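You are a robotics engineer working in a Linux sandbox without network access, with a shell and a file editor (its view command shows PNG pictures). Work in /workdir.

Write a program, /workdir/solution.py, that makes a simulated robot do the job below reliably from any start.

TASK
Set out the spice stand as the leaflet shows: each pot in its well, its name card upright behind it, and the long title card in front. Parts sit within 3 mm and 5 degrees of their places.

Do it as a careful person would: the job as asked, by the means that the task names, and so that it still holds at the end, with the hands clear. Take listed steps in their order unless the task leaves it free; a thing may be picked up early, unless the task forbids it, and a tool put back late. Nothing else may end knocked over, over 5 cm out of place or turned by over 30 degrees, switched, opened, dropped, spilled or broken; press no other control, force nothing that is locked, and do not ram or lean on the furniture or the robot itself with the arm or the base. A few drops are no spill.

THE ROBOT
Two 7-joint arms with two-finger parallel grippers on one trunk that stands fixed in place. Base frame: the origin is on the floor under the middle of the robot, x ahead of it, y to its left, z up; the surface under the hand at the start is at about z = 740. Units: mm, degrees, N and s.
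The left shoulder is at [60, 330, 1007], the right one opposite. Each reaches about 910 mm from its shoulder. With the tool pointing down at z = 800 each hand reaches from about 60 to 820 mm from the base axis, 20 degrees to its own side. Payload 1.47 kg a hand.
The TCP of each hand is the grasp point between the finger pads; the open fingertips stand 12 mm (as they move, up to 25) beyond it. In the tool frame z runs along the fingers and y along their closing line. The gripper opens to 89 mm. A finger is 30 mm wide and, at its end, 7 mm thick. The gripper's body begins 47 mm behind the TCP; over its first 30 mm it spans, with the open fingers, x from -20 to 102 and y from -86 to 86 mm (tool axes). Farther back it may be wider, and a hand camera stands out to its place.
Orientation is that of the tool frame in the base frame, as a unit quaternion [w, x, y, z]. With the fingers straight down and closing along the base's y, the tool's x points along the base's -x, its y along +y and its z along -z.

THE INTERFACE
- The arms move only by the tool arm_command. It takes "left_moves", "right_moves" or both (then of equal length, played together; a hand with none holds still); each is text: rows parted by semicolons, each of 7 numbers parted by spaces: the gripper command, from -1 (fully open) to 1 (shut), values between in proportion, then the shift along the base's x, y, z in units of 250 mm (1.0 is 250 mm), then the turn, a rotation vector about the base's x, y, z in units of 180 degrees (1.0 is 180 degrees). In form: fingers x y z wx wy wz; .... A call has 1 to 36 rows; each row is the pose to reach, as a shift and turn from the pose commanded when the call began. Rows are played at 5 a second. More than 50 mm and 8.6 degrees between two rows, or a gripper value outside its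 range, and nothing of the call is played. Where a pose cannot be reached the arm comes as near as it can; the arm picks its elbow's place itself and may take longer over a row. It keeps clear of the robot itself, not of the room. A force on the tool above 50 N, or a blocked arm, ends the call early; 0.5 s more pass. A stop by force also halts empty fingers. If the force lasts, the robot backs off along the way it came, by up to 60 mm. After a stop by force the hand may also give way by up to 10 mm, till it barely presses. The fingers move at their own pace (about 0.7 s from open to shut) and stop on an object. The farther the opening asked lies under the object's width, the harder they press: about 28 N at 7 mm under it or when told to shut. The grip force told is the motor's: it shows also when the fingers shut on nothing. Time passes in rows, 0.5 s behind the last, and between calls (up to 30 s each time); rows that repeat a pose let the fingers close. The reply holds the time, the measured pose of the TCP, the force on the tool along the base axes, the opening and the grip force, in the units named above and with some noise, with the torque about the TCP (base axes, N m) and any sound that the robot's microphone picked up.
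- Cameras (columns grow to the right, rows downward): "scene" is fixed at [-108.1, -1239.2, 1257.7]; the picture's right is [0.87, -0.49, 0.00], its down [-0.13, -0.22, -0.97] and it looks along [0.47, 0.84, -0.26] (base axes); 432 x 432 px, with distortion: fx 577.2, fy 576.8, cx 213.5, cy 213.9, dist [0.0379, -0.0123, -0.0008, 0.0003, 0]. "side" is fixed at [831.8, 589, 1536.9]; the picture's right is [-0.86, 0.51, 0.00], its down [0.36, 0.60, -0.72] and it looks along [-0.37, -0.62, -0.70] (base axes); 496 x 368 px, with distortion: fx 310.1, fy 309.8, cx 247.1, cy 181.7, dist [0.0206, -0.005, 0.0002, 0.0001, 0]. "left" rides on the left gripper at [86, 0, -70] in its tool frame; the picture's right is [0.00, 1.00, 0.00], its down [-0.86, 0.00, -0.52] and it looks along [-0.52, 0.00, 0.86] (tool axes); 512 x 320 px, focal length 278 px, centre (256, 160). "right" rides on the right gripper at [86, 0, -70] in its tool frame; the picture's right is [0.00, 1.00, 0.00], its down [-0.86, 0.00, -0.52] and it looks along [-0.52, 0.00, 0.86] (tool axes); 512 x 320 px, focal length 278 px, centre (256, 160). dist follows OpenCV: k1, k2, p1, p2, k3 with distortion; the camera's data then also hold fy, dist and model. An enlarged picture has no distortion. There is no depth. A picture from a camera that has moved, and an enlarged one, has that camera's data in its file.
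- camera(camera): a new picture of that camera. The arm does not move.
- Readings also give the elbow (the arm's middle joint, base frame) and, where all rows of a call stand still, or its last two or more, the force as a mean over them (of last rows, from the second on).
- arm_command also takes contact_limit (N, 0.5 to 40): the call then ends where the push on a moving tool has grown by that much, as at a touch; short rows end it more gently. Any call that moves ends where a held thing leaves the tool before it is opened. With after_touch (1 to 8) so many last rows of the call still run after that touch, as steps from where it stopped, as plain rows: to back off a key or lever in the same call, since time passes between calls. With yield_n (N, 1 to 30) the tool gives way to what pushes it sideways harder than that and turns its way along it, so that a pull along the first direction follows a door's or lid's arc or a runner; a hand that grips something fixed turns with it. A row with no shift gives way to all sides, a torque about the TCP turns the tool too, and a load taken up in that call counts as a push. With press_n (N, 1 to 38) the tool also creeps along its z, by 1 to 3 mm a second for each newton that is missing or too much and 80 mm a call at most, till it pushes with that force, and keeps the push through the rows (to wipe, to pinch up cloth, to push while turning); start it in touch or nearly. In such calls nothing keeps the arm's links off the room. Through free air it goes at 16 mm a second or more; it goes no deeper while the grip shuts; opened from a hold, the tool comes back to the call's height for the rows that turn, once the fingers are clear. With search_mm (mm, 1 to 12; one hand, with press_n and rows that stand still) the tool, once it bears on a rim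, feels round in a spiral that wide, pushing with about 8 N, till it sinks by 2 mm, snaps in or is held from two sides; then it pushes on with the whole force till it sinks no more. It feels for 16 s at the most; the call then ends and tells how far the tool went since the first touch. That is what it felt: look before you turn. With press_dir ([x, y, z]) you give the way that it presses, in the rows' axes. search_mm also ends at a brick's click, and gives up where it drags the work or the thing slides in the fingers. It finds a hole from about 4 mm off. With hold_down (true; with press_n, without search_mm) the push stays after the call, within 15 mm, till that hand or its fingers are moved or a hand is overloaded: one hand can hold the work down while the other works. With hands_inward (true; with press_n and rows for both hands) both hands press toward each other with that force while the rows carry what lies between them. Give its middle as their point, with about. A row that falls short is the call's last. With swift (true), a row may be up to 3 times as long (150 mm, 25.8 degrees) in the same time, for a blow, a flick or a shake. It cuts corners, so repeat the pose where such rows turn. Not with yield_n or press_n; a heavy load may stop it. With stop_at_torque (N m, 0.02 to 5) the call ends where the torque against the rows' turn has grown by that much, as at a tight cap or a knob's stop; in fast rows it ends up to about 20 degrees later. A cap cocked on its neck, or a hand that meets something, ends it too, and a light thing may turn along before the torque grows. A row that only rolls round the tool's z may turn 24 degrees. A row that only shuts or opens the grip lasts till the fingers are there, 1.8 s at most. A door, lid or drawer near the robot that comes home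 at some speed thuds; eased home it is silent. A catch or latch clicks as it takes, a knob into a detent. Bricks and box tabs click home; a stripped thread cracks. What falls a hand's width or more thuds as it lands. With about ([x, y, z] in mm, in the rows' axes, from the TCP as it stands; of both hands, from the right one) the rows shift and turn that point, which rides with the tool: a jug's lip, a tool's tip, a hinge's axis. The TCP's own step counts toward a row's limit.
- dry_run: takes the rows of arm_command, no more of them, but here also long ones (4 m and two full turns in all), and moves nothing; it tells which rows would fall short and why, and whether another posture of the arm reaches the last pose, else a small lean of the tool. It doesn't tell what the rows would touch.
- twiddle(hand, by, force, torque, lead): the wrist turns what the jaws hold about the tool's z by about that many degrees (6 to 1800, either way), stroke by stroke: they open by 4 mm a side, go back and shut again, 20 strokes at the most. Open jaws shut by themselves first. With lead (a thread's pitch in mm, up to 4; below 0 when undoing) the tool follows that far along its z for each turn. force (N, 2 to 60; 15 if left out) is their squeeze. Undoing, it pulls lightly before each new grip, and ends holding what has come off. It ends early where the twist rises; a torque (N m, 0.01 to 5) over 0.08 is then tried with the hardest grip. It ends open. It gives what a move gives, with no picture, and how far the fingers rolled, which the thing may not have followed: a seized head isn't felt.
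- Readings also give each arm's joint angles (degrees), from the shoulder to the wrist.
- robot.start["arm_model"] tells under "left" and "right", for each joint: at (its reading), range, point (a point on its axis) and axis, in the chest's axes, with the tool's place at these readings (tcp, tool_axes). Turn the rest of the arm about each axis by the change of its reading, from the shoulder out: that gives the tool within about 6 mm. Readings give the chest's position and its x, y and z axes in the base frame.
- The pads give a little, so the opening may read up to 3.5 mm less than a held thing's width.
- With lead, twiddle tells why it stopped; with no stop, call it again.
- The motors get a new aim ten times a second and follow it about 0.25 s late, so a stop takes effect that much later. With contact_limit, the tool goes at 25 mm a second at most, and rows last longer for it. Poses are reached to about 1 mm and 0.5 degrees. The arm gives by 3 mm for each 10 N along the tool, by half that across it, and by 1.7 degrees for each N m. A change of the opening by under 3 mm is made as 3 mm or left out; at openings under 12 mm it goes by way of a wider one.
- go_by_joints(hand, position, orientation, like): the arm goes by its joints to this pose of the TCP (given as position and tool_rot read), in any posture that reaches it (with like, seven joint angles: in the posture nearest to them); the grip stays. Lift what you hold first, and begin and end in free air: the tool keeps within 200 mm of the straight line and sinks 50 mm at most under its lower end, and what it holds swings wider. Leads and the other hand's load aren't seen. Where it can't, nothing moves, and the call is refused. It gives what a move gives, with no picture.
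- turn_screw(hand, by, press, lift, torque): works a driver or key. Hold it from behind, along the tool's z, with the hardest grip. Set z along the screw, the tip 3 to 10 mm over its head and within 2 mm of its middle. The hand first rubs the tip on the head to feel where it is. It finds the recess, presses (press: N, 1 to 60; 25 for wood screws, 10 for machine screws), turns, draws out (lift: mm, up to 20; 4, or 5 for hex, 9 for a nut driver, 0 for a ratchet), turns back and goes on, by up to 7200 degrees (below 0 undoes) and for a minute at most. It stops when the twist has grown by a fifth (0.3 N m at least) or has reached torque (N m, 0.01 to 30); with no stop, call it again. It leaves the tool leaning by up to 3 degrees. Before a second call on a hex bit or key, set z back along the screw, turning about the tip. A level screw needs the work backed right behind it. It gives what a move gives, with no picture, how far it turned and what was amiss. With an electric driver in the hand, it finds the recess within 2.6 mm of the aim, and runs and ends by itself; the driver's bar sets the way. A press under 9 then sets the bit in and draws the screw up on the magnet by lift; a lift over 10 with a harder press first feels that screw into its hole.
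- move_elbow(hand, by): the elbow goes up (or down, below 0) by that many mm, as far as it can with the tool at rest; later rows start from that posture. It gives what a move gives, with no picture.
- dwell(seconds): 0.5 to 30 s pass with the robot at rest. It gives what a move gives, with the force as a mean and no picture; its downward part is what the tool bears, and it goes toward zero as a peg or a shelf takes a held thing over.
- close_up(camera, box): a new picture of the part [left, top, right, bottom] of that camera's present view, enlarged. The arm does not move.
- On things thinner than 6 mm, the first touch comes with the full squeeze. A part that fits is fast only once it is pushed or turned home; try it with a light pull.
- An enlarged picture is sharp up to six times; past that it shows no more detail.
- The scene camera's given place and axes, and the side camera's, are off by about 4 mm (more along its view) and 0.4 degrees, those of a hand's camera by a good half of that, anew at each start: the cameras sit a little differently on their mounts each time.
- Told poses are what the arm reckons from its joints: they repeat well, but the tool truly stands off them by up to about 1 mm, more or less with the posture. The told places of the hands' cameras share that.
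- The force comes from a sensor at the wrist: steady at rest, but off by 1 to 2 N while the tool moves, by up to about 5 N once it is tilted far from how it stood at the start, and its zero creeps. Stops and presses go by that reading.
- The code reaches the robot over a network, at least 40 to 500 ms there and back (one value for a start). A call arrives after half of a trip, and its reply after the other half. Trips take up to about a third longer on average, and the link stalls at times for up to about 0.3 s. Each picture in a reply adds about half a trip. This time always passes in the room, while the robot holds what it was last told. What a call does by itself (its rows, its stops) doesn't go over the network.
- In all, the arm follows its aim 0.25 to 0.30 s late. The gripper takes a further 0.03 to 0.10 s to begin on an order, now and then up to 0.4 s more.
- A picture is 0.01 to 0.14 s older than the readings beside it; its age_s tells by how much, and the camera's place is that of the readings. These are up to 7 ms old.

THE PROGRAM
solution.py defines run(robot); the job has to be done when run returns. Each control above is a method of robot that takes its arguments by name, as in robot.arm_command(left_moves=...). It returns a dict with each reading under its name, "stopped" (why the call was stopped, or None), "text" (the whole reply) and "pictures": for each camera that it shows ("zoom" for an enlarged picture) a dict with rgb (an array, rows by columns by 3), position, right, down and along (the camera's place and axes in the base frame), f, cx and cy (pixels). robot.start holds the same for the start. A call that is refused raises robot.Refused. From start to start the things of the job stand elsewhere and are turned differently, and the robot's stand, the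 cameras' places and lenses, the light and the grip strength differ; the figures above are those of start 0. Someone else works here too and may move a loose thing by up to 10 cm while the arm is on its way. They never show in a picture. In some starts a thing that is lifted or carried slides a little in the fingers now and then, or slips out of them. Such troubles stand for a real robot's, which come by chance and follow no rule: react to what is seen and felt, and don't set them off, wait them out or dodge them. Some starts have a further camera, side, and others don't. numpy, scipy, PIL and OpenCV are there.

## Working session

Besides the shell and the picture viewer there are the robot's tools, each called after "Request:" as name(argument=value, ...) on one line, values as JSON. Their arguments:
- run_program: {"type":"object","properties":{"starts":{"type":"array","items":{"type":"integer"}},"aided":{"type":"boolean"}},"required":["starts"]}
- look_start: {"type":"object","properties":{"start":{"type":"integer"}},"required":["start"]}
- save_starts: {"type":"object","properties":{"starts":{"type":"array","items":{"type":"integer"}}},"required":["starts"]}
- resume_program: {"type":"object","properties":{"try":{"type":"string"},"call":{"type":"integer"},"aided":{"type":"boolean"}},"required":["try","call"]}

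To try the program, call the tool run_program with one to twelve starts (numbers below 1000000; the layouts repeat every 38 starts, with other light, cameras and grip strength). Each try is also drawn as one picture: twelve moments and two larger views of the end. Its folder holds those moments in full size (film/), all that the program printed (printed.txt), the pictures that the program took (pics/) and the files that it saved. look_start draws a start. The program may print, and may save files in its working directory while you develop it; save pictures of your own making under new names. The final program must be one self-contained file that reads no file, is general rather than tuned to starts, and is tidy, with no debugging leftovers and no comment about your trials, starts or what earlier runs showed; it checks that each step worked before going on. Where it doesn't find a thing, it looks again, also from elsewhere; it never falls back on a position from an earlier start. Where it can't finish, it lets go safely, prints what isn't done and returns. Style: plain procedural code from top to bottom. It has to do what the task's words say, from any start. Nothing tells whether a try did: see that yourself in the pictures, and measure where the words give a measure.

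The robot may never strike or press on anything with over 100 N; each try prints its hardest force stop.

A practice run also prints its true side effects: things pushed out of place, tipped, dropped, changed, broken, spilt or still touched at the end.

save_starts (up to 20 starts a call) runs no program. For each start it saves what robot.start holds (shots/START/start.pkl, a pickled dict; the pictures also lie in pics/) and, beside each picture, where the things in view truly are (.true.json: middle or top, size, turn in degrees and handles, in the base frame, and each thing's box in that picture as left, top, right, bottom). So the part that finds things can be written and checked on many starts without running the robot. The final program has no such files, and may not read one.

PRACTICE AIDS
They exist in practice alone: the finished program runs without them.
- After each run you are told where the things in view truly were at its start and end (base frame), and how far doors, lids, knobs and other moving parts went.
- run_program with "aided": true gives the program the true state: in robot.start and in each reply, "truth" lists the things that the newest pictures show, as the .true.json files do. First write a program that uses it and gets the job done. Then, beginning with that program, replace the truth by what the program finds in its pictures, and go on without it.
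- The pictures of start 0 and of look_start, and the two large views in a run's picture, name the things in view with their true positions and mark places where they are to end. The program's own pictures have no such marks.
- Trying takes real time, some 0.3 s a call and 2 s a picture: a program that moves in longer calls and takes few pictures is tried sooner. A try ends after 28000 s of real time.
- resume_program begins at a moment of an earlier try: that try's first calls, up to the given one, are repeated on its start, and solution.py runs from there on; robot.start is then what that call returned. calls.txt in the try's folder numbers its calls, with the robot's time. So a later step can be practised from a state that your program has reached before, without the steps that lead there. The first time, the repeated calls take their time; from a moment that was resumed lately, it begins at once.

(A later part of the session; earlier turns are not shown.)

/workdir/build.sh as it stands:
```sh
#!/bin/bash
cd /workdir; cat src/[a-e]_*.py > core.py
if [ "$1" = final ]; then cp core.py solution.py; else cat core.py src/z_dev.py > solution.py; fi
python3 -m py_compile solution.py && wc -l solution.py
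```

```bash
cd /workdir && sed -n 1,420p src/e_work.py
```

```text
# ----------------------------------------------------------------- planning

HOVER = DEPTH + SAG + 3  # how far above its seat a part is measured
LEEWAY = 38  # how far from its place the stand may be left
OPEN_SIDE = -700  # where the table's front edge is clear of the robot's own stand
HAND_SKIN = {opening: skin(hand_boxes(opening)) for opening in (14, 60, 70)}
AWKWARD = 250  # the cost from which a grip will not do


def in_seat(name, pose):
    """Whether a part at this pose is down in its place."""
    return norm((pose - POSE["stand"] @ SEAT[name])[:3, 3]) < 3 and abs(pose[2, 0]) < np.sin(np.radians(3))


def seated(name):
    return CARRIER.get(name) == "stand" and in_seat(name, POSE[name])


def approach_opening(name):
    return 60 if name in POTS else 14


def holding_places(name):
    """Where along its length a card can be held."""
    return (0, -37, 37) if name == "title card" else (0,)


def grips(name):
    """The hand's possible poses in a part's frame, each with a cost."""
    if name in POTS:
        return [(at(z=POT_HEIGHT - 8, ry=-tilt) @ DOWN @ at(z=-12), abs(tilt - 5) / 4) for tilt in (0, 5, 10, 15)]
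    length, height = CARD_SIZE[name]
    choices = []
    for x, flip, tilt in itertools.product(holding_places(name), (0, 180), range(-40, 41, 5)):
        overlap = 0.5 - 15 * np.sin(np.radians(abs(tilt))) if length > 100 else 13
        grip = at(x, 0, height - overlap, rz=flip) @ at(ry=tilt) @ DOWN @ at(z=-12)
        choices.append((grip, (tilt / 12) ** 2 * (5 if length > 100 else 1) + abs(x) / 10))
    return choices


def pose_cost(name, pose, lift, obstacles=None):
    """A cost for the hand's pose at a part: for strain on the arm and, with obstacles, for lack of room."""
    hand = hand_for(name)
    total = strain(hand, pose) + strain(hand, raised(pose, lift))
    total += abs(roll(hand, pose) - (70 if hand == "left" else 270)) / 40
    if obstacles and total < 300:
        gap = clearance(placed(pose, HAND_SKIN[approach_opening(name)]), obstacles)
        total += max(0, 6 - gap) ** 2 / 2 + 30 * max(0, 0.5 - gap)
    return total


def plan_seat(name, stand, grip, obstacles=None):
    """The cheapest way to seat a part held by this grip: the cost, and its seat in the stand's frame."""
    seats = [SEAT[name] @ at(rz=turn) for turn in (range(0, 360, 10) if name in POTS else [0])]
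    options = [(pose_cost(name, stand @ seat @ grip, HOVER, obstacles), seat) for seat in seats]
    return min(options, key=lambda option: option[0])


def plan_take(name, stand, obstacles=None):
    """The cheapest way to take a part so that it can be seated.

    Returns the cost, how the part turns from upright as it is gripped, and the hand's pose in its frame then.
    """
    if name in POTS:
        turns = [(at(rz=turn), 0) for turn in range(0, 360, 10)]
    else:
        turns = [(at(rx=lean), 6 * lean ** 2) for lean in (0, -1, 1, -2, 2)]
    upright, options = stood_up(POSE[name]), []
    for grip, price in grips(name):
        price += plan_seat(name, stand, grip, obstacles)[0]
        options += [(price + extra + pose_cost(name, upright @ turn @ grip, DEPTH, obstacles), turn, grip)
                    for turn, extra in turns]
    return min(options, key=lambda option: option[0])


def near_face():
    """The stand's side that faces the robot: a pose on it, with x pointing at the stand's weight."""
    faces = [POSE["stand"] @ at(y=15, rz=turn) @ at(x=-depth)
             for turn, depth in ((0, 111), (90, 111), (180, 111), (270, 81))]
    return max(faces, key=lambda face: face[0, 0])


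def plan_pull():
    """How far to draw the stand toward the robot so that all its places are in easy reach."""
    stand, inward = POSE["stand"], -near_face()[:3, 0]
    points, obstacles = placed(stand, skin(BOXES["stand"])), things("stand")
    waiting, options = [name for name in STEPS if name not in LOST and not seated(name)], []
    for distance in (0, 20, LEEWAY + 2, 60, 75, 90, 105, 120):
        shifts = [distance * at(rz=turn)[:3, :3] @ inward for turn in (0, -6, 6, -12, 12)]
        rooms = [min(clearance(points + k * shift, obstacles) for k in (0.25, 0.5, 0.75, 1)) for shift in shifts]
        shift, gap = max(zip(shifts, rooms), key=lambda option: min(option[1], 6))
        cost = sum(plan_take(name, at(*shift) @ stand)[0] for name in waiting)
        options.append((cost + (distance > 0) * (15 + distance / 3 + 10 * max(0, 3 - gap))
                        + 30 * (distance > LEEWAY + 2), shift))
    return min(options, key=lambda option: option[0])[1]


def watch_pose(name):
    """Where the left hand sees a card's slot nearly face on, clear of the right arm."""
    seat = POSE["stand"] @ SEAT[name]
    target = placed(seat, (0, 0, HOVER))
    arm = np.linspace(SHOULDER["right"][:2], target[:2], 40)
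    options = []
    for side, turn in itertools.product((90, -90), range(-45, 46, 5)):
        bearing = heading(seat[:, 0]) + side + turn
        if not -115 < (bearing + 180) % 360 - 180 < 0:
            continue
        pose = viewpoint("left", target, bearing, 56, 310)
        room = norm(arm - placed(pose, (0, 0, -247))[:2], axis=1).min()
        options.append((strain("left", pose) + abs(turn) / 2 + max(0, 200 - room) / 2, pose))
    return min(options, key=lambda option: option[0])[1]


def cheapest(hand, name, opening, choices):
    """Of these priced poses of a hand at a pot, the cost and the pose of the one with most ease and room."""
    obstacles, options = things(name) + [TABLE_TOP], []
    for price, pose in choices:
        cost = price + strain(hand, pose) + strain(hand, raised(pose, 40)) + 20 * (1 + pose[2, 2])
        cost += max(0, slack(hand, pose) - 230) / 4
        gap = -20
        if pose[2, 2] < -0.49 and cost < 500:
            gap = min(clearance(placed(backed(pose, by), HAND_SKIN[opening]), obstacles) for by in (0, 35))
        options.append((cost + max(0, 5 - gap) ** 2 + 40 * max(0, 1 - gap), pose))
    return min(options, key=lambda option: option[0])


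def free_spot(hand, name):
    """A clear place on the table near a pot, in easy reach of this hand and the left one."""
    obstacles, options = things(name), []
    for x, y in itertools.product(range(340, 700, 30), range(-90, 421, 30)):
        spot = at(x, POSE["stand"][1, 3] + y, TABLE)
        reach = max(abs(norm((spot[:3, 3] - SHOULDER[arm])[:2]) - 550) for arm in (hand, "left"))
        room = min(70, clearance(spot[:3, 3], obstacles))
        options.append((reach / 3 + norm((spot - POSE[name])[:2, 3]) / 30 - room, spot))
    return min(options, key=lambda option: option[0])[1]


def plan_put_down(hand, name, spot, grip, opening):
    """The cost and the hand's pose to put a pot down as near upright as can be; grip is taken from its middle."""
    choices = []
    for angle, price in ((0, 0), (15, 4), (30, 10), (90, 70), (120, 85)):
        for lean, turn in itertools.product({angle, -angle}, range(0, 360, 30)):
            height = np.abs(at(ry=lean)[2, :3]) @ (POT_RADIUS, 0, POT_HEIGHT / 2)
            choices.append((price, spot @ at(rz=turn) @ at(z=height, ry=lean) @ grip))
    return cheapest(hand, name, opening, choices)


def plan_righting(hand, name, pose, opening):
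    """The cost and the hand's poses to take a pot at this pose, and to put it down on the free table."""
    by_wall = [at(ry=angle) @ DOWN @ at(z=-15) for angle in range(0, 360, 15)]
    by_ends = [at(ry=90) @ DOWN @ at(z=-15, rz=flip) for flip in (90, -90)]
    spot, options = free_spot(hand, name), []
    for grip in by_wall + by_ends:
        choices = [(0, pose @ MIDDLE[name] @ at(rz=spin) @ grip) for spin in range(0, 360, 15)]
        cost, taking = cheapest(hand, name, opening, choices)
        extra, putting = plan_put_down(hand, name, spot, grip, opening)
        options.append((cost + extra, taking, putting))
    return min(options, key=lambda option: option[0])


def straddle(x, y, z, bearing, opening):
    """The hand's pose with its fingertips on either side of a point, along this bearing."""
    return at(x, y, z, rz=bearing - 90) @ DOWN @ at(z=-fingertip(opening))


def stroke_cost(start, end):
    return strain("right", start) + strain("right", end) + abs(roll("right", start) - roll("right", end)) / 10


def straddles(name):
    """The openings and poses with which the fingers stand loosely on either side of a lying card."""
    card, obstacles = placed(POSE[name], skin(BOXES[name])), things(name)
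    level_side = min(POSE[name][:3, 0], POSE[name][:3, 2], key=lambda side: abs(side[2]))
    lowest = card[:, 2].min() + 1 if card[:, 2].min() > TABLE + 6 else TABLE
    for bearing, aside in itertools.product(heading(level_side) + np.arange(0, 360, 90), holding_places(name)):
        x, y, z = centre_of(name, POSE[name] @ at(aside))
        opening = np.ptp(card @ at(rz=bearing)[:3, 0]) + 6
        points = skin(hand_boxes(opening))
        for height in np.arange(lowest, max(z, lowest + 1), 3):
            pose = straddle(x, y, height, bearing, opening)
            if opening < 80 and clearance(placed(raised(pose, 2), points), obstacles) > 0:
                yield opening, pose
                break


def on_table(pose, opening):
    return pose[2, 3] - fingertip(opening) < TABLE + 1


def plan_slide(name, target):
    """A stroke that turns a lying card and slides it off what it lies on, or over the table toward the target.

    Returns the opening, and the hand's poses at the start, after the turn and at the end.
    """
    neighbours = block((420, 1200), (-1200, POSE["rack"][1, 3] - 185), (0, TABLE + 9))  # other people's things
    obstacles, options = things(name) + [neighbours], []
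    for opening, start in straddles(name):
        card = placed(inv(start) @ POSE[name], skin(BOXES[name]))
        points = np.vstack([skin(hand_boxes(opening), 15), card]) - (0, 0, 3)
        least = min(0, clearance(placed(start, points), obstacles) - 1)
        aimed = (heading(placed(inv(start), target)) + 180) % 180 - 90
        for turn, sense in itertools.product((aimed, 0, -5, 5, -10, 10, -18, 18, -30, 30, -45, 45), (1, -1)):
            turned = start @ at(rz=turn)
            gap = min(clearance(placed(start @ at(rz=k * turn), points), obstacles) for k in (0.25, 0.5, 0.75, 1))
            for length in range(8, 320, 8):
                end = turned @ at(y=sense * length)
                gap = min(gap, clearance(placed(end, points), obstacles))
                if gap < least or end[0, 3] < target[0] - 10:
                    break
                is_off = clearance(placed(end, card) * (1, 1, 0) + (0, 0, TABLE + 2), things(name)) > 2
                ahead = [(x, end[1, 3], TABLE + 1) for x in np.arange(end[0, 3], target[0] - 30, -15)]
                cost = norm(end[:2, 3] - target[:2]) + 3 * (28 - gaps(ahead, obstacles)).clip(0).sum()
                cost += stroke_cost(start, end) + 400 * (not is_off) + norm(card.mean(0)[:2])
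                options.append((cost, opening, start, turned, end))
                if is_off and not on_table(start, opening):
                    break
    if not options:
        raise Trouble("there is no room to slide the %s" % name)
    return min(options, key=lambda option: option[0])[1:]


def overhang(name):
    """How far a card is to jut out over the table's edge: enough to grip, too little to tip."""
    return 0.37 * CARD_SIZE[name][1]


def plan_last_slide(name):
    """The stroke that turns a card's top toward the robot and slides it out over the table's edge."""
    (x, y, _), height = centre_of(name, POSE[name]), CARD_SIZE[name][1]
    opening, options = height + 6, []
    for flip in (0, 180):
        start = straddle(x, y, TABLE, heading(POSE[name][:, 2]) + flip, opening)
        turned = straddle(x, y, TABLE, 180 + flip, opening)
        end = at(ROBOT["edge"] - overhang(name) + height - opening / 2 - x) @ turned
        options.append((stroke_cost(start, end), opening, start, turned, end))
    return min(options, key=lambda option: option[0])[1:]


def seating_cost(name, grip):
    return plan_seat(name, POSE["stand"], grip, things(name))[0]


def plan_face_grip(name):
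    """The card's pose and the hand's to take a fallen card by its faces from any side; None without room.

    Both faces carry the same print, so the card may count as turned round.
    """
    table = [block((ROBOT.get("edge", 0), 1200), (-1200, 900), (0, TABLE)),
             block((0, 1200), (OPEN_SIDE + 200, 900), (0, TABLE))]
    obstacles, options = things(name) + table, []
    for x, bearing, flip, bite in itertools.product(holding_places(name), range(0, 360, 10), (0, 180), (11, 16, 22)):
        aim = MIDDLE[name] @ at(x, ry=bearing) @ DOWN @ at(rz=flip)
        edge = placed(inv(aim), EDGES[name][:, :3])
        grip = aim @ at(z=edge[np.abs(edge[:, 0]) < 3, 2].min() + bite - fingertip(0))
        pose = POSE[name] @ grip
        if pose[2, 2] > 0.1 or strain("right", pose) > AWKWARD:
            continue
        way_in = [pose] + [raised(backed(pose, 38), by) for by in (0, 30, 60)]
        gap = min(clearance(placed(step, HAND_SKIN[14]), obstacles) for step in way_in)
        cost = strain("right", pose) + max(0, 5 - gap) ** 2 + 22 - bite + 10 * pose[2, 2] + abs(x) / 10
        for face, price in ((at(), 0), (at(rz=180), 15)) if gap > 1.5 else ():
            seating = min(AWKWARD, seating_cost(name, face @ grip))
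            options.append((cost + price + seating, POSE[name] @ face, pose))
    return min(options, key=lambda option: option[0])[1:] if options else None


def plan_lay_down(name):
    """The hand's pose that leans the card it holds on the open table."""
    card, options = placed(inv(tool("right")) @ POSE[name], skin(BOXES[name])), []
    for bearing, side in itertools.product(range(0, 360, 20), (45, -45)):
        pose = at(rz=bearing) @ at(rx=side) @ DOWN
        points = placed(pose, card)
        pose = at(*(360, OPEN_SIDE + 60) - points.mean(0)[:2], TABLE - points[:, 2].min()) @ pose
        options.append((strain("right", pose) + abs(roll("right", pose) - 180) / 10 - 20 * pose[0, 2], pose))
    return min(options, key=lambda option: option[0])[1]


# ----------------------------------------------------------------- the work

def lower(hand, goal, step=3, limit=4):
    """Go down by feel; returns how far above the goal the hand came to rest."""
    move(hand, goal, step=step, still=2, limit=limit)
    return tool(hand)[2, 3] - goal[2, 3]


def rise(hand, by):
    move(hand, eased(hand, raised(AIM[hand], by)), step=15, still=3)


def stand_view(hand):
    """A new view of the stand, in which it has been measured again."""
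    view = take_view(hand)
    if not follow(view, "stand"):
        raise Trouble("the stand is not where it was")
    return view


def draw_stand_near():
    """Take the stand by the wall between two empty wells and draw it within easy reach."""
    filled = [SEAT[name][:2, 3] for name in load("stand") if name in POTS]
    walls = [(x, y, z) for _, y, z in WELLS[::3] for x in (-37, 37)
             if all(norm(well - (x, y)) > 40 for well in filled)]
    hands = [hand for hand in SHOULDER if not load(hand)]
    shift, options = plan_pull(), []
    if not walls or not shift.any():
        return
    for hand, (x, y, z), flip, tilt in itertools.product(hands, walls, (90, 270), (0, 6, 12)):
        grip = at(x, y, z - 9 + tilt / 4, rz=flip) @ at(ry=-tilt) @ DOWN @ at(z=-fingertip(42))
        pose = POSE["stand"] @ grip
        gap = clearance(placed(pose, skin(hand_boxes(42)[-3:])), things())
        cost = strain(hand, pose) + strain(hand, at(*shift) @ pose)
        options.append((cost + tilt / 2 + z / 5 + max(0, 10 - gap) ** 2, hand, grip))
    _, hand, grip = min(options, key=lambda option: option[0])
    park(other(hand))
    travel(hand, eased(hand, raised(POSE["stand"] @ grip, 60)), 44)
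    stand_view(hand)
    goal = at(*shift) @ POSE["stand"]
    if lower(hand, POSE["stand"] @ grip) < 3:
        set_fingers(hand, 20)
        if width(hand) > 24:
            before = tool(hand)
            move(hand, goal @ grip, step=5, still=3, limit=25)
            note("stand", at(*(tool(hand) - before)[:2, 3]) @ POSE["stand"])
        set_fingers(hand, 44)
    rise(hand, 60)
    stand_view(hand)
    if norm((POSE["stand"] - goal)[:2, 3]) > 15:
        raise Trouble("the stand did not come along")


def push_stand_back():
    """Ease the stand back toward where it was drawn from, with two fingertips on its near face."""
    way, face = (ROBOT["home"] - POSE["stand"])[:3, 3], near_face()
    if norm(way) < LEEWAY + 6 or way @ face[:3, 0] < norm(way) / 2:
        return
    shift = at(*way * (1 - (LEEWAY - 8) / norm(way)))
    pose = face @ at(z=12, ry=-16) @ DOWN @ at(15, 0, -fingertip(75))
    hand = min(SHOULDER, key=lambda hand: strain(hand, pose) + strain(hand, shift @ pose))
    grip, away = inv(POSE["stand"]) @ pose, at(*-18 * face[:3, 0])
    park(other(hand))
    travel(hand, raised(away @ pose, 110), 75)
    stand_view(hand)
    before = POSE["stand"]
    move(hand, raised(away @ before @ grip, 50), step=20, still=0)
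    if lower(hand, away @ before @ grip, 5) < 3:
        move(hand, at(*-8 * face[:3, 0]) @ before @ grip, step=3, still=0, limit=25)
        move(hand, shift @ before @ grip, step=1, still=3, limit=25)
        note("stand", at(*(tool(hand) - before @ grip)[:2, 3]) @ before)
    move(hand, away @ AIM[hand], step=3, still=0)
    rise(hand, 110)
    stand_view(hand)
    if norm((ROBOT["home"] - POSE["stand"])[:3, 3]) > LEEWAY + 6:
        raise Trouble("the stand did not slide back")


def look_again(name):
    """Find a part anew, with all that stands about it."""
    if name in CARDS:
        next(rack_views(POSE["rack"][:2, 3]))
    elif name in find_pots(POSE[name][:2, 3]):
        lose(name)
        raise Trouble("the %s was not found" % name)


def still_there(view, name):
    """Look at a part from above before taking it; returns whether all is where it was."""
    before = dict(POSE)
    if name in CARDS:
        seen = follow(view, CARRIER[name])
    else:
        found = spot_pots(view, POSE[name], [pot for pot in POTS if pot not in CARRIER], 120)
        POSE.update(found)
        seen = name in found
    if not seen:
        look_again(name)
    elif name in CARDS:
        slot = stood_up(POSE[name])
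        pose, quality = fit_in_slot(view, name, slot)
        POSE[name] = pose if quality > SURE and leans(pose) else slot
    return seen and all(norm((POSE[thing] - pose)[:3, 3]) < 6 for thing, pose in before.items())


def grasp(hand, name, pose, aside=(0, 0, 0)):
    """Go down to a part, grip it and lift it a little; returns whether the hand has it.

    The hand comes down aside of the pose where a card leans, and stands it up before gripping.
    """
    opening, entry = OPENING[hand], at(*aside) @ pose
    move(hand, eased(hand, backed(entry, 38)), step=15, still=0)
    lower(hand, entry, 5, 6)
    if norm((tool(hand) - entry)[:3, 3]) > 3.5:
        return False
    if norm(aside) > 1:
        move(hand, pose, step=2, still=3, limit=6)
    set_fingers(hand, 30 if name in POTS else 0)
    if not holds(hand, name) or width(hand) > opening - 9:
        set_fingers(hand, opening)
        return False
    POSE[name] = tool(hand) @ inv(pose) @ POSE[name]
    CARRIER[name] = hand
    move(hand, raised(AIM[hand], DEPTH + 2), step=6)
    return True


def let_go(name):
    hand = CARRIER.pop(name)
    set_fingers(hand, width(hand) + (14 if name in POTS else 10.5))


def back_off(hand):
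    move(hand, eased(hand, backed(AIM[hand], 45)), step=10, still=0)
    rise(hand, 50)


def put_down(hand, name, pose=None):
    """Lower a held part by feel onto the free table, and let it go."""
    if name in CARDS:
        pose = plan_lay_down(name)
```

```bash
cd /workdir && sed -n 420,800p src/e_work.py; cat src/z_dev.py
```

```text
        pose = plan_lay_down(name)
    elif pose is None:
        grip = inv(POSE[name] @ MIDDLE[name]) @ tool(hand)
        grip = at(rz=90 - heading(grip[:, 1])) @ grip
        pose = plan_put_down(hand, name, free_spot(hand, name), grip, 60)[1]
    travel(hand, eased(hand, raised(pose, HOVER)))
    lower(hand, raised(pose, -6))
    let_go(name)
    lose(name)
    back_off(hand)


def post_other_hand(name):
    """The hand that does not set this part goes out of the way or, for a card, to where it can watch."""
    if name in POTS:
        park("right")
    else:
        travel("left", watch_pose(name), FULLY_OPEN)


def take(name):
    """Pick a part up."""
    hand = hand_for(name)
    for _ in range(4):
        post_other_hand(name)
        _, turn, grip = plan_take(name, POSE["stand"], things(name))
        travel(hand, eased(hand, raised(stood_up(POSE[name]) @ turn @ grip, 70)), approach_opening(name))
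        if still_there(take_view(hand), name):
            seen, POSE[name] = POSE[name], stood_up(POSE[name]) @ turn
            if grasp(hand, name, POSE[name] @ grip, ((seen - stood_up(seen)) @ grip)[:3, 3]):
                return
            POSE[name] = seen
            rise(hand, 70)
            look_again(name)
    lose(name)
    raise Trouble("the %s could not be taken" % name)


def watch(name):
    """A close view of a card and the stand, from the left hand, tied to the stand's known pose."""
    view = take_view("left", placed(POSE["stand"] @ SEAT[name], (0, 0, HOVER)), 250)
    guesses = [POSE["stand"]] + sweep(view, POSE["stand"], EDGES["stand"], 8, [0])
    pose, quality = best_fit(view, "stand", guesses, (3, 3, 1.5, 0.15, 0.15, 0.4))
    if quality < SURE:
        raise Trouble("the stand is not where it was")
    view["pose"] = POSE["stand"] @ inv(pose) @ view["pose"]
    return view


def measure_held(name):
    """Measure the stand, and how the part lies in the fingers; returns whether it can be seated so."""
    hand = hand_for(name)
    view = stand_view(hand)
    if name in POTS:
        guess = POSE[name] @ at(rz=heading((inv(POSE[name]) @ tool(hand))[:, 1]) - 90)
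        spreads = (5, 0.7, 5, 0.5, 6, 0)
        pose, quality = fit(view, name, guess, spreads, 4)
        if quality < 0.8:
            slid = [guess @ at(x, 0, z + 30, ry=turn) @ at(z=-30)
                    for x in (-7, 0, 7) for z in (-12, -6, 0, 6, 12) for turn in range(-42, 43, 14)]
            pose, quality = best_fit(view, name, [pose] + slid, spreads)
        pose = pose @ inv(guess) @ POSE[name]
    else:
        pose, quality = fit_askew(watch(name), name, POSE[name])
    if quality < 0.45:
        return False
    POSE[name] = pose
    return name in CARDS or -pose[:3, 2] @ tool(hand)[:3, 2] > np.cos(np.radians(30))


def seating(name, seat, lift):
    """The hand's pose that brings the part it holds this far above its seat."""
    return raised(POSE["stand"] @ seat, lift) @ inv(POSE[name]) @ tool(hand_for(name))


def steady_card(hand, pose):
    """Stand a card on its edge: the fingers close in without gripping it, and open again."""
    move(hand, pose, opening=4.2, still=7)
    set_fingers(hand, 13)


def seat_part(name):
    """Bring the held part over its place, set it in and let go."""
    hand = hand_for(name)
    post_other_hand(name)
    _, seat = plan_seat(name, POSE["stand"], inv(POSE[name]) @ tool(hand), things(name))
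    travel(hand, eased(hand, seating(name, seat, HOVER)))
    for _ in range(6):
        expected = seating(name, seat, 0)
        if not measure_held(name):
            break
        change = parts(inv(expected) @ seating(name, seat, 0))
        if norm(change[:3]) > 6 or norm(change[3:]) > 4:
            travel(hand, eased(hand, seating(name, seat, HOVER)))
            continue
        move(hand, seating(name, seat, DEPTH + 6), step=8)
        goal = seating(name, seat, 0.3)
        short = lower(hand, goal, 2.5)
        if 3 < short < DEPTH - 4:
            short = lower(hand, goal, 1.5, 7)
        if short < 5:
            resting = tool(hand)
            let_go(name)
            POSE[name], CARRIER[name] = POSE["stand"] @ seat, "stand"
            if name in CARDS:
                steady_card(hand, resting)
            move(hand, raised(AIM[hand], 28), step=10, still=0)
            rise(hand, 40)
            return
        move(hand, eased(hand, raised(AIM[hand], HOVER - short)), step=8, still=3)
    if name in POTS:
        put_down(hand, name)
    raise Trouble("the %s could not be seated as it lay in the fingers" % name)


def how_it_sits(view, name):
    """What a view from above shows of a part in its place: "right", "leaning" or "unseen"."""
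    pose, quality = (fit_in_well if name in POTS else fit_in_slot)(view, name, POSE["stand"] @ SEAT[name])
    if quality < 0.5 or not in_seat(name, pose):
        return "unseen"
    POSE[name] = pose
    return "leaning" if name in CARDS and leans(pose) else "right"


def straighten(name):
    """Reach over the top of a card that leans in its slot, and stand it up."""
    seat, height = POSE["stand"] @ SEAT[name], CARD_SIZE[name][1]
    overlap, opening = (13, 14) if name == "title card" else (7, 20)
    foot = seat @ at(y=0.8 * np.sign(parts(inv(seat) @ POSE[name])[3]))
    points, places, options = skin(hand_boxes(opening)), (-37, 37) if name == "title card" else (0,), []
    for hand, x, flip, tilt in itertools.product(SHOULDER, places, (0, 180), range(-50, 51, 10)):
        pose = foot @ at(x, 0, height - overlap + 15 * np.sin(np.radians(abs(tilt))), rz=flip) @ at(ry=tilt)
        pose = pose @ DOWN @ at(z=-fingertip(opening))
        gap = clearance(placed(pose, points), things(name))
        cost = strain(hand, pose) + strain(hand, raised(pose, 20))
        options.append((cost + (tilt / 12) ** 2 + max(0, 3 - gap) ** 2 + 8 * (hand == "left"), hand, pose))
    _, hand, pose = min(options, key=lambda option: option[0])
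    park(other(hand))
    travel(hand, eased(hand, raised(pose, 40)), opening)
    pose = inv(POSE["stand"]) @ pose
    stand_view(hand)
    pose = POSE["stand"] @ pose
    move(hand, raised(pose, overlap + 4), step=10, still=0)
    if lower(hand, pose, 3, 3) < 3:
        steady_card(hand, pose)
    move(hand, raised(AIM[hand], 18), step=10, still=0)
    rise(hand, 35)


def look_at_stand(target, distance, turn=0, slant=27):
    """A slanting view of a point of the stand, across its slots."""
    stand, options = POSE["stand"], []
    for hand, side in itertools.product(SHOULDER, (90, -90)):
        pose = viewpoint(hand, placed(stand, target), heading(stand[:, 0]) + side + turn, slant, distance)
        cost = strain(hand, pose) + norm((pose - tool(hand))[:3, 3]) / 40 + max(0, slack(hand, pose) - 330)
        options.append((cost + 100 * bool(load(hand)), hand, pose))
    _, hand, pose = min(options, key=lambda option: option[0])
    park(other(hand))
    travel(hand, pose, FULLY_OPEN)
    return stand_view(hand)


def check_part(name, just_set):
    """Look closely at a part in its place and mend what is amiss; returns whether it sat right."""
    state = how_it_sits(stand_view(hand_for(name)), name) if just_set else "unseen"
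    for distance, turn, slant in ((220, 20, 27), (220, -35, 27), (250, 0, 45)):
        if state == "unseen":
            state = how_it_sits(look_at_stand(placed(SEAT[name], (0, 0, 35)), distance, turn, slant), name)
    if state == "leaning":
        straighten(name)
    if state == "unseen":
        lose(name)
    return state == "right"


def right_pot(name):
    """Pick a fallen pot up and put it on the free table: upright if there is room to, else as it lies."""
    centre, options = centre_of(name, POSE[name]), []
    hand = nearer_hand(centre)
    for price, pose, opening in ((0, POSE[name], 60), (150, at(*centre) @ inv(MIDDLE[name]), 70)):
        cost, taking, putting = plan_righting(hand, name, pose, opening)
        options.append((price + cost, taking, putting, opening))
    cost, taking, putting, opening = min(options, key=lambda option: option[0])
    if cost > 800:
        raise Trouble("the %s lies out of reach" % name)
    park(other(hand))
    travel(hand, eased(hand, backed(taking, 55)), opening)
    if grasp(hand, name, taking):
        put_down(hand, name, putting)
    else:
        back_off(hand)


def recover_pot(name):
    """Find a pot that has gone missing, and bring it to where it can be taken again."""
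    for _ in range(6):
        if name in CARRIER:
            withdraw(CARRIER[name])
        lose(name)
        pose = POSE[name] = find_fallen(name)
        upright = pose[2, 2] > 0.99
        if upright and norm((pose - POSE["stand"] @ SEAT[name])[:3, 3]) < 5:
            POSE[name], CARRIER[name] = POSE["stand"] @ SEAT[name], "stand"
            return
        if upright and abs(pose[2, 3] - floor_under(pose)) < 5:
            POSE[name] = at(*pose[:2, 3], floor_under(pose))
            return
        right_pot(name)
    raise Trouble("the %s could not be stood up" % name)


def feel_table_edge():
    """Find the table's front edge with the side of the fingers."""
    pose = straddle(130, OPEN_SIDE, TABLE - 10, 90, 14)
    park("left")
    travel("right", raised(pose, 60), 14)
    touched = lower("right", pose, 5) < 3 and move("right", at(250) @ pose, step=2.5, limit=3)
    edge = tool("right")[0, 3] + 15
    move("right", at(-10, 0, 5) @ AIM["right"], step=5, still=0)
    rise("right", 70)
    if not touched:
        raise Trouble("the table's edge was not felt")
    ROBOT["edge"] = edge


def slide_card(name, opening, start, turned, end):
    """Slide a lying card along between the fingers, which stand loosely about it and do not squeeze it."""
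    park("left")
    travel("right", eased("right", raised(start, 50)), opening)
    short = max(-1, lower("right", raised(start, -4), 4, 3) - 4)
    if short < 4:
        if on_table(start, opening):
            move("right", raised(turned, short), raised(end, short), step=12, still=2, press=2)
        else:
            move("right", *(raised(pose, short + 1) for pose in (start, turned, end)), step=5, still=2, limit=3)
        POSE[name] = tool("right") @ inv(raised(start, short)) @ POSE[name]
    lose(name)
    rise("right", 70)


def take_by_faces(name, pose):
    """Pick a fallen card up; returns whether the hand has it so that it can be seated."""
    park("left")
    travel("right", eased("right", raised(backed(pose, 38), 40)), 14)
    if not grasp("right", name, pose):
        move("right", backed(pose, 38), raised(backed(pose, 38), 60), step=10)
        lose(name)
    elif seating_cost(name, inv(POSE[name]) @ tool("right")) >= AWKWARD:
        put_down("right", name)
    park("right")
    return name in CARRIER


def recover_card(name):
    """Find a card that has gone missing and take it; one that lies flat is slid over the table's edge for that."""
    look_again(name)
    for _ in range(14):
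        pose = find_fallen(name)
        pose = POSE[name] = pose if pose[:3, 0] @ LOST[name][:3, 0] > 0 else pose @ at(rz=180)
        for carrier, slot in free_slots(name):
            if norm((pose - slot)[:3, 3]) < 4 and pose[2, 2] > 0.98 and abs(pose[2, 0]) < 0.05:
                POSE[name], CARRIER[name] = slot, carrier
                return
        grip = plan_face_grip(name)
        if grip:
            POSE[name], pose = grip
            if take_by_faces(name, pose):
                return
            continue
        if "edge" not in ROBOT:
            feel_table_edge()
        turning_place = np.array([ROBOT["edge"] + 100, OPEN_SIDE, TABLE])
        if norm(centre_of(name, pose) - turning_place + (40, 0, 0)) < 75:
            slide_card(name, *plan_last_slide(name))
        else:
            slide_card(name, *plan_slide(name, turning_place))
    raise Trouble("the %s could not be picked up" % name)


def set_part(name):
    """Get a part into its place from wherever it is; returns whether there was anything to do."""
    for attempt in range(5):
        if name in LOST:
            (recover_pot if name in POTS else recover_card)(name)
            LOST.pop(name, None)
        to_set = not seated(name)
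        if to_set:
            if name not in load(hand_for(name)):
                take(name)
            seat_part(name)
        if check_part(name, to_set):
            return to_set or attempt > 0
    raise Trouble("the %s does not sit right" % name)


def inspect():
    """Look the whole stand over; returns the parts that are not seen to sit right."""
    view = look_at_stand((0, 0, 60), 300)
    return [name for name in STEPS if how_it_sits(view, name) != "right"]


def regroup():
    """After any trouble: lift the hands clear, and find the stand again."""
    for hand in ("right", "left"):
        park(hand)
    if "stand" in POSE:
        find_stand("right" if load("left") else "left", POSE["stand"][:2, 3])


def persist(step, *arguments):
    """Do a step; after trouble, regroup and try again."""
    for attempt in range(5):
        try:
            if attempt:
                regroup()
                if step is set_part:
                    draw_stand_near()
            return step(*arguments)
        except (Trouble, ROBOT["robot"].Refused) as trouble:
            print("Trouble: %s." % trouble)
    raise Trouble("the trouble does not go away")


def survey():
    """Find the stand, the pots and the cards."""
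    for hand in SHOULDER:
        park(hand)
    calibrate("left", (650, 20))
    x, y = POSE["stand"][:2, 3]
    if find_pots((x, y + 245)):
        raise Trouble("the pots were not all found")
    calibrate("right", (x, y))
    find_cards((x, y - 270))


def finish():
    """Put the stand back and look it over, till there is nothing left to mend."""
    for _ in range(4):
        persist(push_stand_back)
        if not any([persist(set_part, name) for name in persist(inspect)]):
            return
    raise Trouble("the parts do not stay right")


def withdraw(hand):
    """Put down what a hand still holds, and take the hand out of the way."""
    for name in load(hand):
        put_down(hand, name)
    park(hand)


def run(robot):
    ROBOT.update(robot=robot, readings=robot.start)
    for hand in SHOULDER:
        AIM[hand], OPENING[hand], MOUNT[hand] = tool(hand), FULLY_OPEN, at()
    try:
        persist(survey)
        persist(draw_stand_near)
        for name in STEPS:
            persist(set_part, name)
        finish()
        print("The spice stand is set out.")
    except Trouble as trouble:
        print("Not finished: %s." % trouble)
        print("Not in place:", ", ".join(name for name in STEPS if not seated(name)) or "nothing")
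    for hand in ("right", "left"):
        try:
            withdraw(hand)
        except (Trouble, robot.Refused) as trouble:
            print("The %s hand is not clear: %s." % (hand, trouble))


# ======== development only
import pickle as _pk, time as _tm, traceback as _tb
np.set_printoptions(precision=2, suppress=True, linewidth=200)
_D = {"n": 0, "truth": {}}
def _wrap(fname, after=None, before=None):
    f = globals()[fname]
    def g(*a, **k):
        if before: before(*a, **k)
        r = f(*a, **k)
        if after: after(r, *a, **k)
        return r
    globals()[fname] = g
def _clock(): return "%6.1f" % ROBOT["readings"].get("clock", 0)
def _mv(r, hand, *goals, **k):
    R = ROBOT["readings"]; e = parts(inv(goals[-1]) @ tool(hand)) if goals else np.zeros(6)
    print(_clock(), "  mv", hand[0], tool(hand)[:3, 3].round(), "e", e[:3].round(1), round(norm(e[3:]), 1), "sl %d roll %d w %.1f" % (slack(hand, tool(hand)), roll(hand, tool(hand)), width(hand)),
          "F", np.round(R[hand + "_wrist_force"], 0), "j", np.round(R[hand + "_joint angles"][:3]).astype(int), R["stopped"] or "", "SOUND " + R["text"][-200:] if "thud" in R["text"] or "click" in R["text"] else "")
_wrap("move", _mv)
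_wrap("park", lambda r, h: print(_clock(), "  park", h, tool(h)[:3, 3].round(), np.round(ROBOT["readings"][h + "_joint angles"]), ROBOT["readings"]["stopped"] or ""))
_make = make_view
def make_view(picture, hand, hands):
    v = _make(picture, hand, hands); _D["n"] += 1; v["n"] = _D["n"]
    d = {k: picture[k] for k in ("position", "right", "down", "along", "f", "cx", "cy")}
    d["png"] = cv2.imencode(".png", np.array(picture["rgb"])[:, :, ::-1])[1]
    _pk.dump(dict(picture=d, hand=hand, hands=hands, POSE=dict(POSE), MOUNT=dict(MOUNT), CARRIER=dict(CARRIER), tools={h: tool(h) for h in SHOULDER}), open("v%03d.pkl" % v["n"], "wb"))
    return v
def _bf(r, view, name, *a, **k):
  import sys
  if a[1][0] != 12 and sys._getframe(2).f_code.co_name != "fit_in_well" and sys._getframe(3).f_code.co_name != "find_cards" or name == "rack": print(_clock(), "  fit v%d" % view["n"], name, parts(r[0]).round(1), "q %.2f" % r[1])
_wrap("best_fit", _bf)
def _f(r, view, name, guess, *a, **k):
    import sys
    if sys._getframe(2).f_code.co_name in ("still_there", "measure_held", "fit_in_well", "take"):
        print(_clock(), "  fit v%d" % view["n"], name, "d", parts(inv(guess) @ r[0]).round(1), "q %.2f" % r[1])
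_wrap("fit", _f)
_wrap("calibrate", lambda r, h, *a: print(_clock(), "MOUNT", h, parts(MOUNT[h])))
_wrap("plan_pull", lambda r: print(_clock(), "PULL", r))
_wrap("find_pots", lambda r, *a: print(_clock(), "POTS missing", r, {n[:4]: POSE[n][:3, 3].round().tolist() for n in POTS if n in POSE}, "pot board" in POSE))
_wrap("set_part", None, lambda n, *a: print(_clock(), "PART", n))
def _tr(name):
    t = ROBOT["readings"].get("truth", []); t = t["things"] if isinstance(t, dict) else t
    name = {"title card": "long title card"}.get(name, name.replace(" card", " name card"))
    return next(("TRUE tilt %s" % x["tilt"] for x in t if x["name"] == name), "")
_wrap("how_it_sits", lambda r, v, n: print(_clock(), "SITS v%d" % v["n"], n, r, parts(inv(POSE["stand"] @ SEAT[n]) @ POSE[n]).round(1) if n in POSE else "", _tr(n)))
_wrap("inspect", lambda r: print(_clock(), "INSPECT", r))
_wrap("straighten", None, lambda n: print(_clock(), "STRAIGHTEN", n))
_wrap("regroup", None, lambda: print(_clock(), "REGROUP", ROBOT["readings"]["stopped"], "lost", {k: v[:3, 3].round() for k, v in LOST.items()}, ROBOT["readings"]["text"].split("right_elbow")[1].split("chest position")[0][25:].replace("\n", " ")))
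def _tt(name):
    t = ROBOT["readings"].get("truth", []); t = t["things"] if isinstance(t, dict) else t
    name = {"title card": "long title card"}.get(name, name.replace(" card", " name card"))
    return next(("TRUE %s %s" % (x["centre"], x["tilt"]) for x in t if x["name"] == name), "")
def _pt(P, n): return "%s tilt %d top %d" % ((P @ MIDDLE[n])[:3, 3].round(), np.degrees(np.arccos(P[2, 2].clip(-1, 1))), heading(P[:, 2]))
for _f in ("fit_tumbled", "fit_strewn"): _wrap(_f, lambda r, v, n, c: print(_clock(), "TUMBLED v%d" % v["n"], n, _pt(r[0], n), "q %.2f" % r[1], colour_doubt(v, n, r[0]) < ALIKE, _tt(n)))
_wrap("plan_righting", lambda r, h, n, p, o: print(_clock(), "RIGHTING", h, o, "cost %d" % r[0], "take", r[1][:3, 3].round(), r[1][:3, 2], "put", r[2][:3, 3].round(), r[2][:3, 2]))
_mh = measure_held
def measure_held(name, *a):
    b = POSE[name]; r = _mh(name, *a); print(_clock(), "HELD", name, parts(inv(b) @ POSE[name])); return r
_wrap("lower", lambda r, *a, **k: print(_clock(), "  lower short %.1f" % r))
def _verdict():
    t = {}
    for c in ("scene", "right", "left"):
        r = ROBOT["robot"].camera(camera=c).get("truth")
        if r is None: return ""
        t.update({x["name"]: x for x in (r["things"] if isinstance(r, dict) else r)})
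    t = {**_D["truth"], **t}
    if "spice stand" not in t: return "no stand"
    S = at(*t["spice stand"]["centre"][:2], 740, rz=t["spice stand"]["yaw"]); bad = []; worst = 0
    for n in STEPS:
        x = t.get({"title card": "long title card"}.get(n, n.replace(" card", " name card")))
        if not x: bad.append(n + "?"); continue
        e = placed(inv(S @ SEAT[n]), x["centre"]) - (0, 0, 19 if n in POTS else CARD_SIZE[n][1] / 2); worst = max(worst, norm(e))
        if norm(e) > 3 or x["tilt"] > 2: bad.append("%s %s tilt %s" % (n, e.round(), x["tilt"]))
    return "VERDICT %s worst %.1f" % (bad or "ok", worst)
_arm = {}
def _keep(r, hand, *a):
    ROBOT["robot"]; t = ROBOT["readings"].get("truth")
    if t is not None: _D["truth"].update({x["name"]: x for x in (t["things"] if isinstance(t, dict) else t)})
_wrap("move", lambda r, hand, *a, **k: _keep(r, hand))
_wrap("park", lambda r, hand: _keep(r, hand))
_run = run
def run(robot):
    import sys, io
    out = sys.stdout; log = open("log.txt", "w"); sys.stdout = log; t = _tm.time()
    try:
        _run(robot)
    except Exception:
        _tb.print_exc(file=log); print("EXC", _tb.format_exc().splitlines()[-1], file=log)
    finally:
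        sys.stdout = out; log.close()
    L = open("log.txt").read().splitlines()
    print("real %.0f s" % (_tm.time() - t), [l.split("INSPECT")[1] for l in L if "INSPECT" in l], "straighten", sum("STRAIGHTEN" in l for l in L), [l[:90] for l in L if l.startswith(("Trouble", "Not", "EXC", "The"))], _verdict())

_wrap("plan_slide", lambda r, n, t: print(_clock(), "SLIDE", n, "op %d" % r[0], r[1][:3, 3].round(), "turn %d" % parts(inv(r[1]) @ r[2])[5], "to", r[3][:3, 3].round()))
_wrap("plan_last_slide", lambda r, n: print(_clock(), "LASTSLIDE", n, r[1][:3, 3].round(), "turn %d" % parts(inv(r[1]) @ r[2])[5], "to", r[3][:3, 3].round()))
_wrap("feel_table_edge", lambda r: print(_clock(), "EDGE", ROBOT["edge"]))
_wrap("plan_face_grip", lambda r, n: r and print(_clock(), "FACEGRIP", r[1][:3, 3].round(), r[1][:3, 2], r[1][:3, 0], "in card", (inv(r[0]) @ r[1])[:3, 3].round(), (inv(r[0]) @ r[1])[:3, 2], "seat %d" % seating_cost(n, inv(r[0]) @ r[1])))
_wrap("put_down", None, lambda h, n, *a: print(_clock(), "PUTDOWN", n))
_wrap("recover_card", lambda r, n: print(_clock(), "RECOVERED", n, CARRIER.get(n)))
_T0 = _tm.time()
class _Late(Exception): pass
def _dog(*a, **k):
    if _tm.time() - _T0 > 1300: raise _Late("watchdog")
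_wrap("take_view", None, _dog)
```

```bash
cd /workdir && ./build.sh && (echo; echo 'POOL = CARDS; NDROP = 2'; cat hook_drop.py) >> solution.py && python3 -m py_compile solution.py && cat lg.sh
```

```text
1874 solution.py
#!/bin/bash
# lg.sh run pattern-to-start-at count
awk -v p="$2" '$0 ~ p {f=1} f' /workdir/runs/$1/log.txt | grep -v -E "${4:-  mv |  park }" | cut -c1-170 | head -${3:-60}
```

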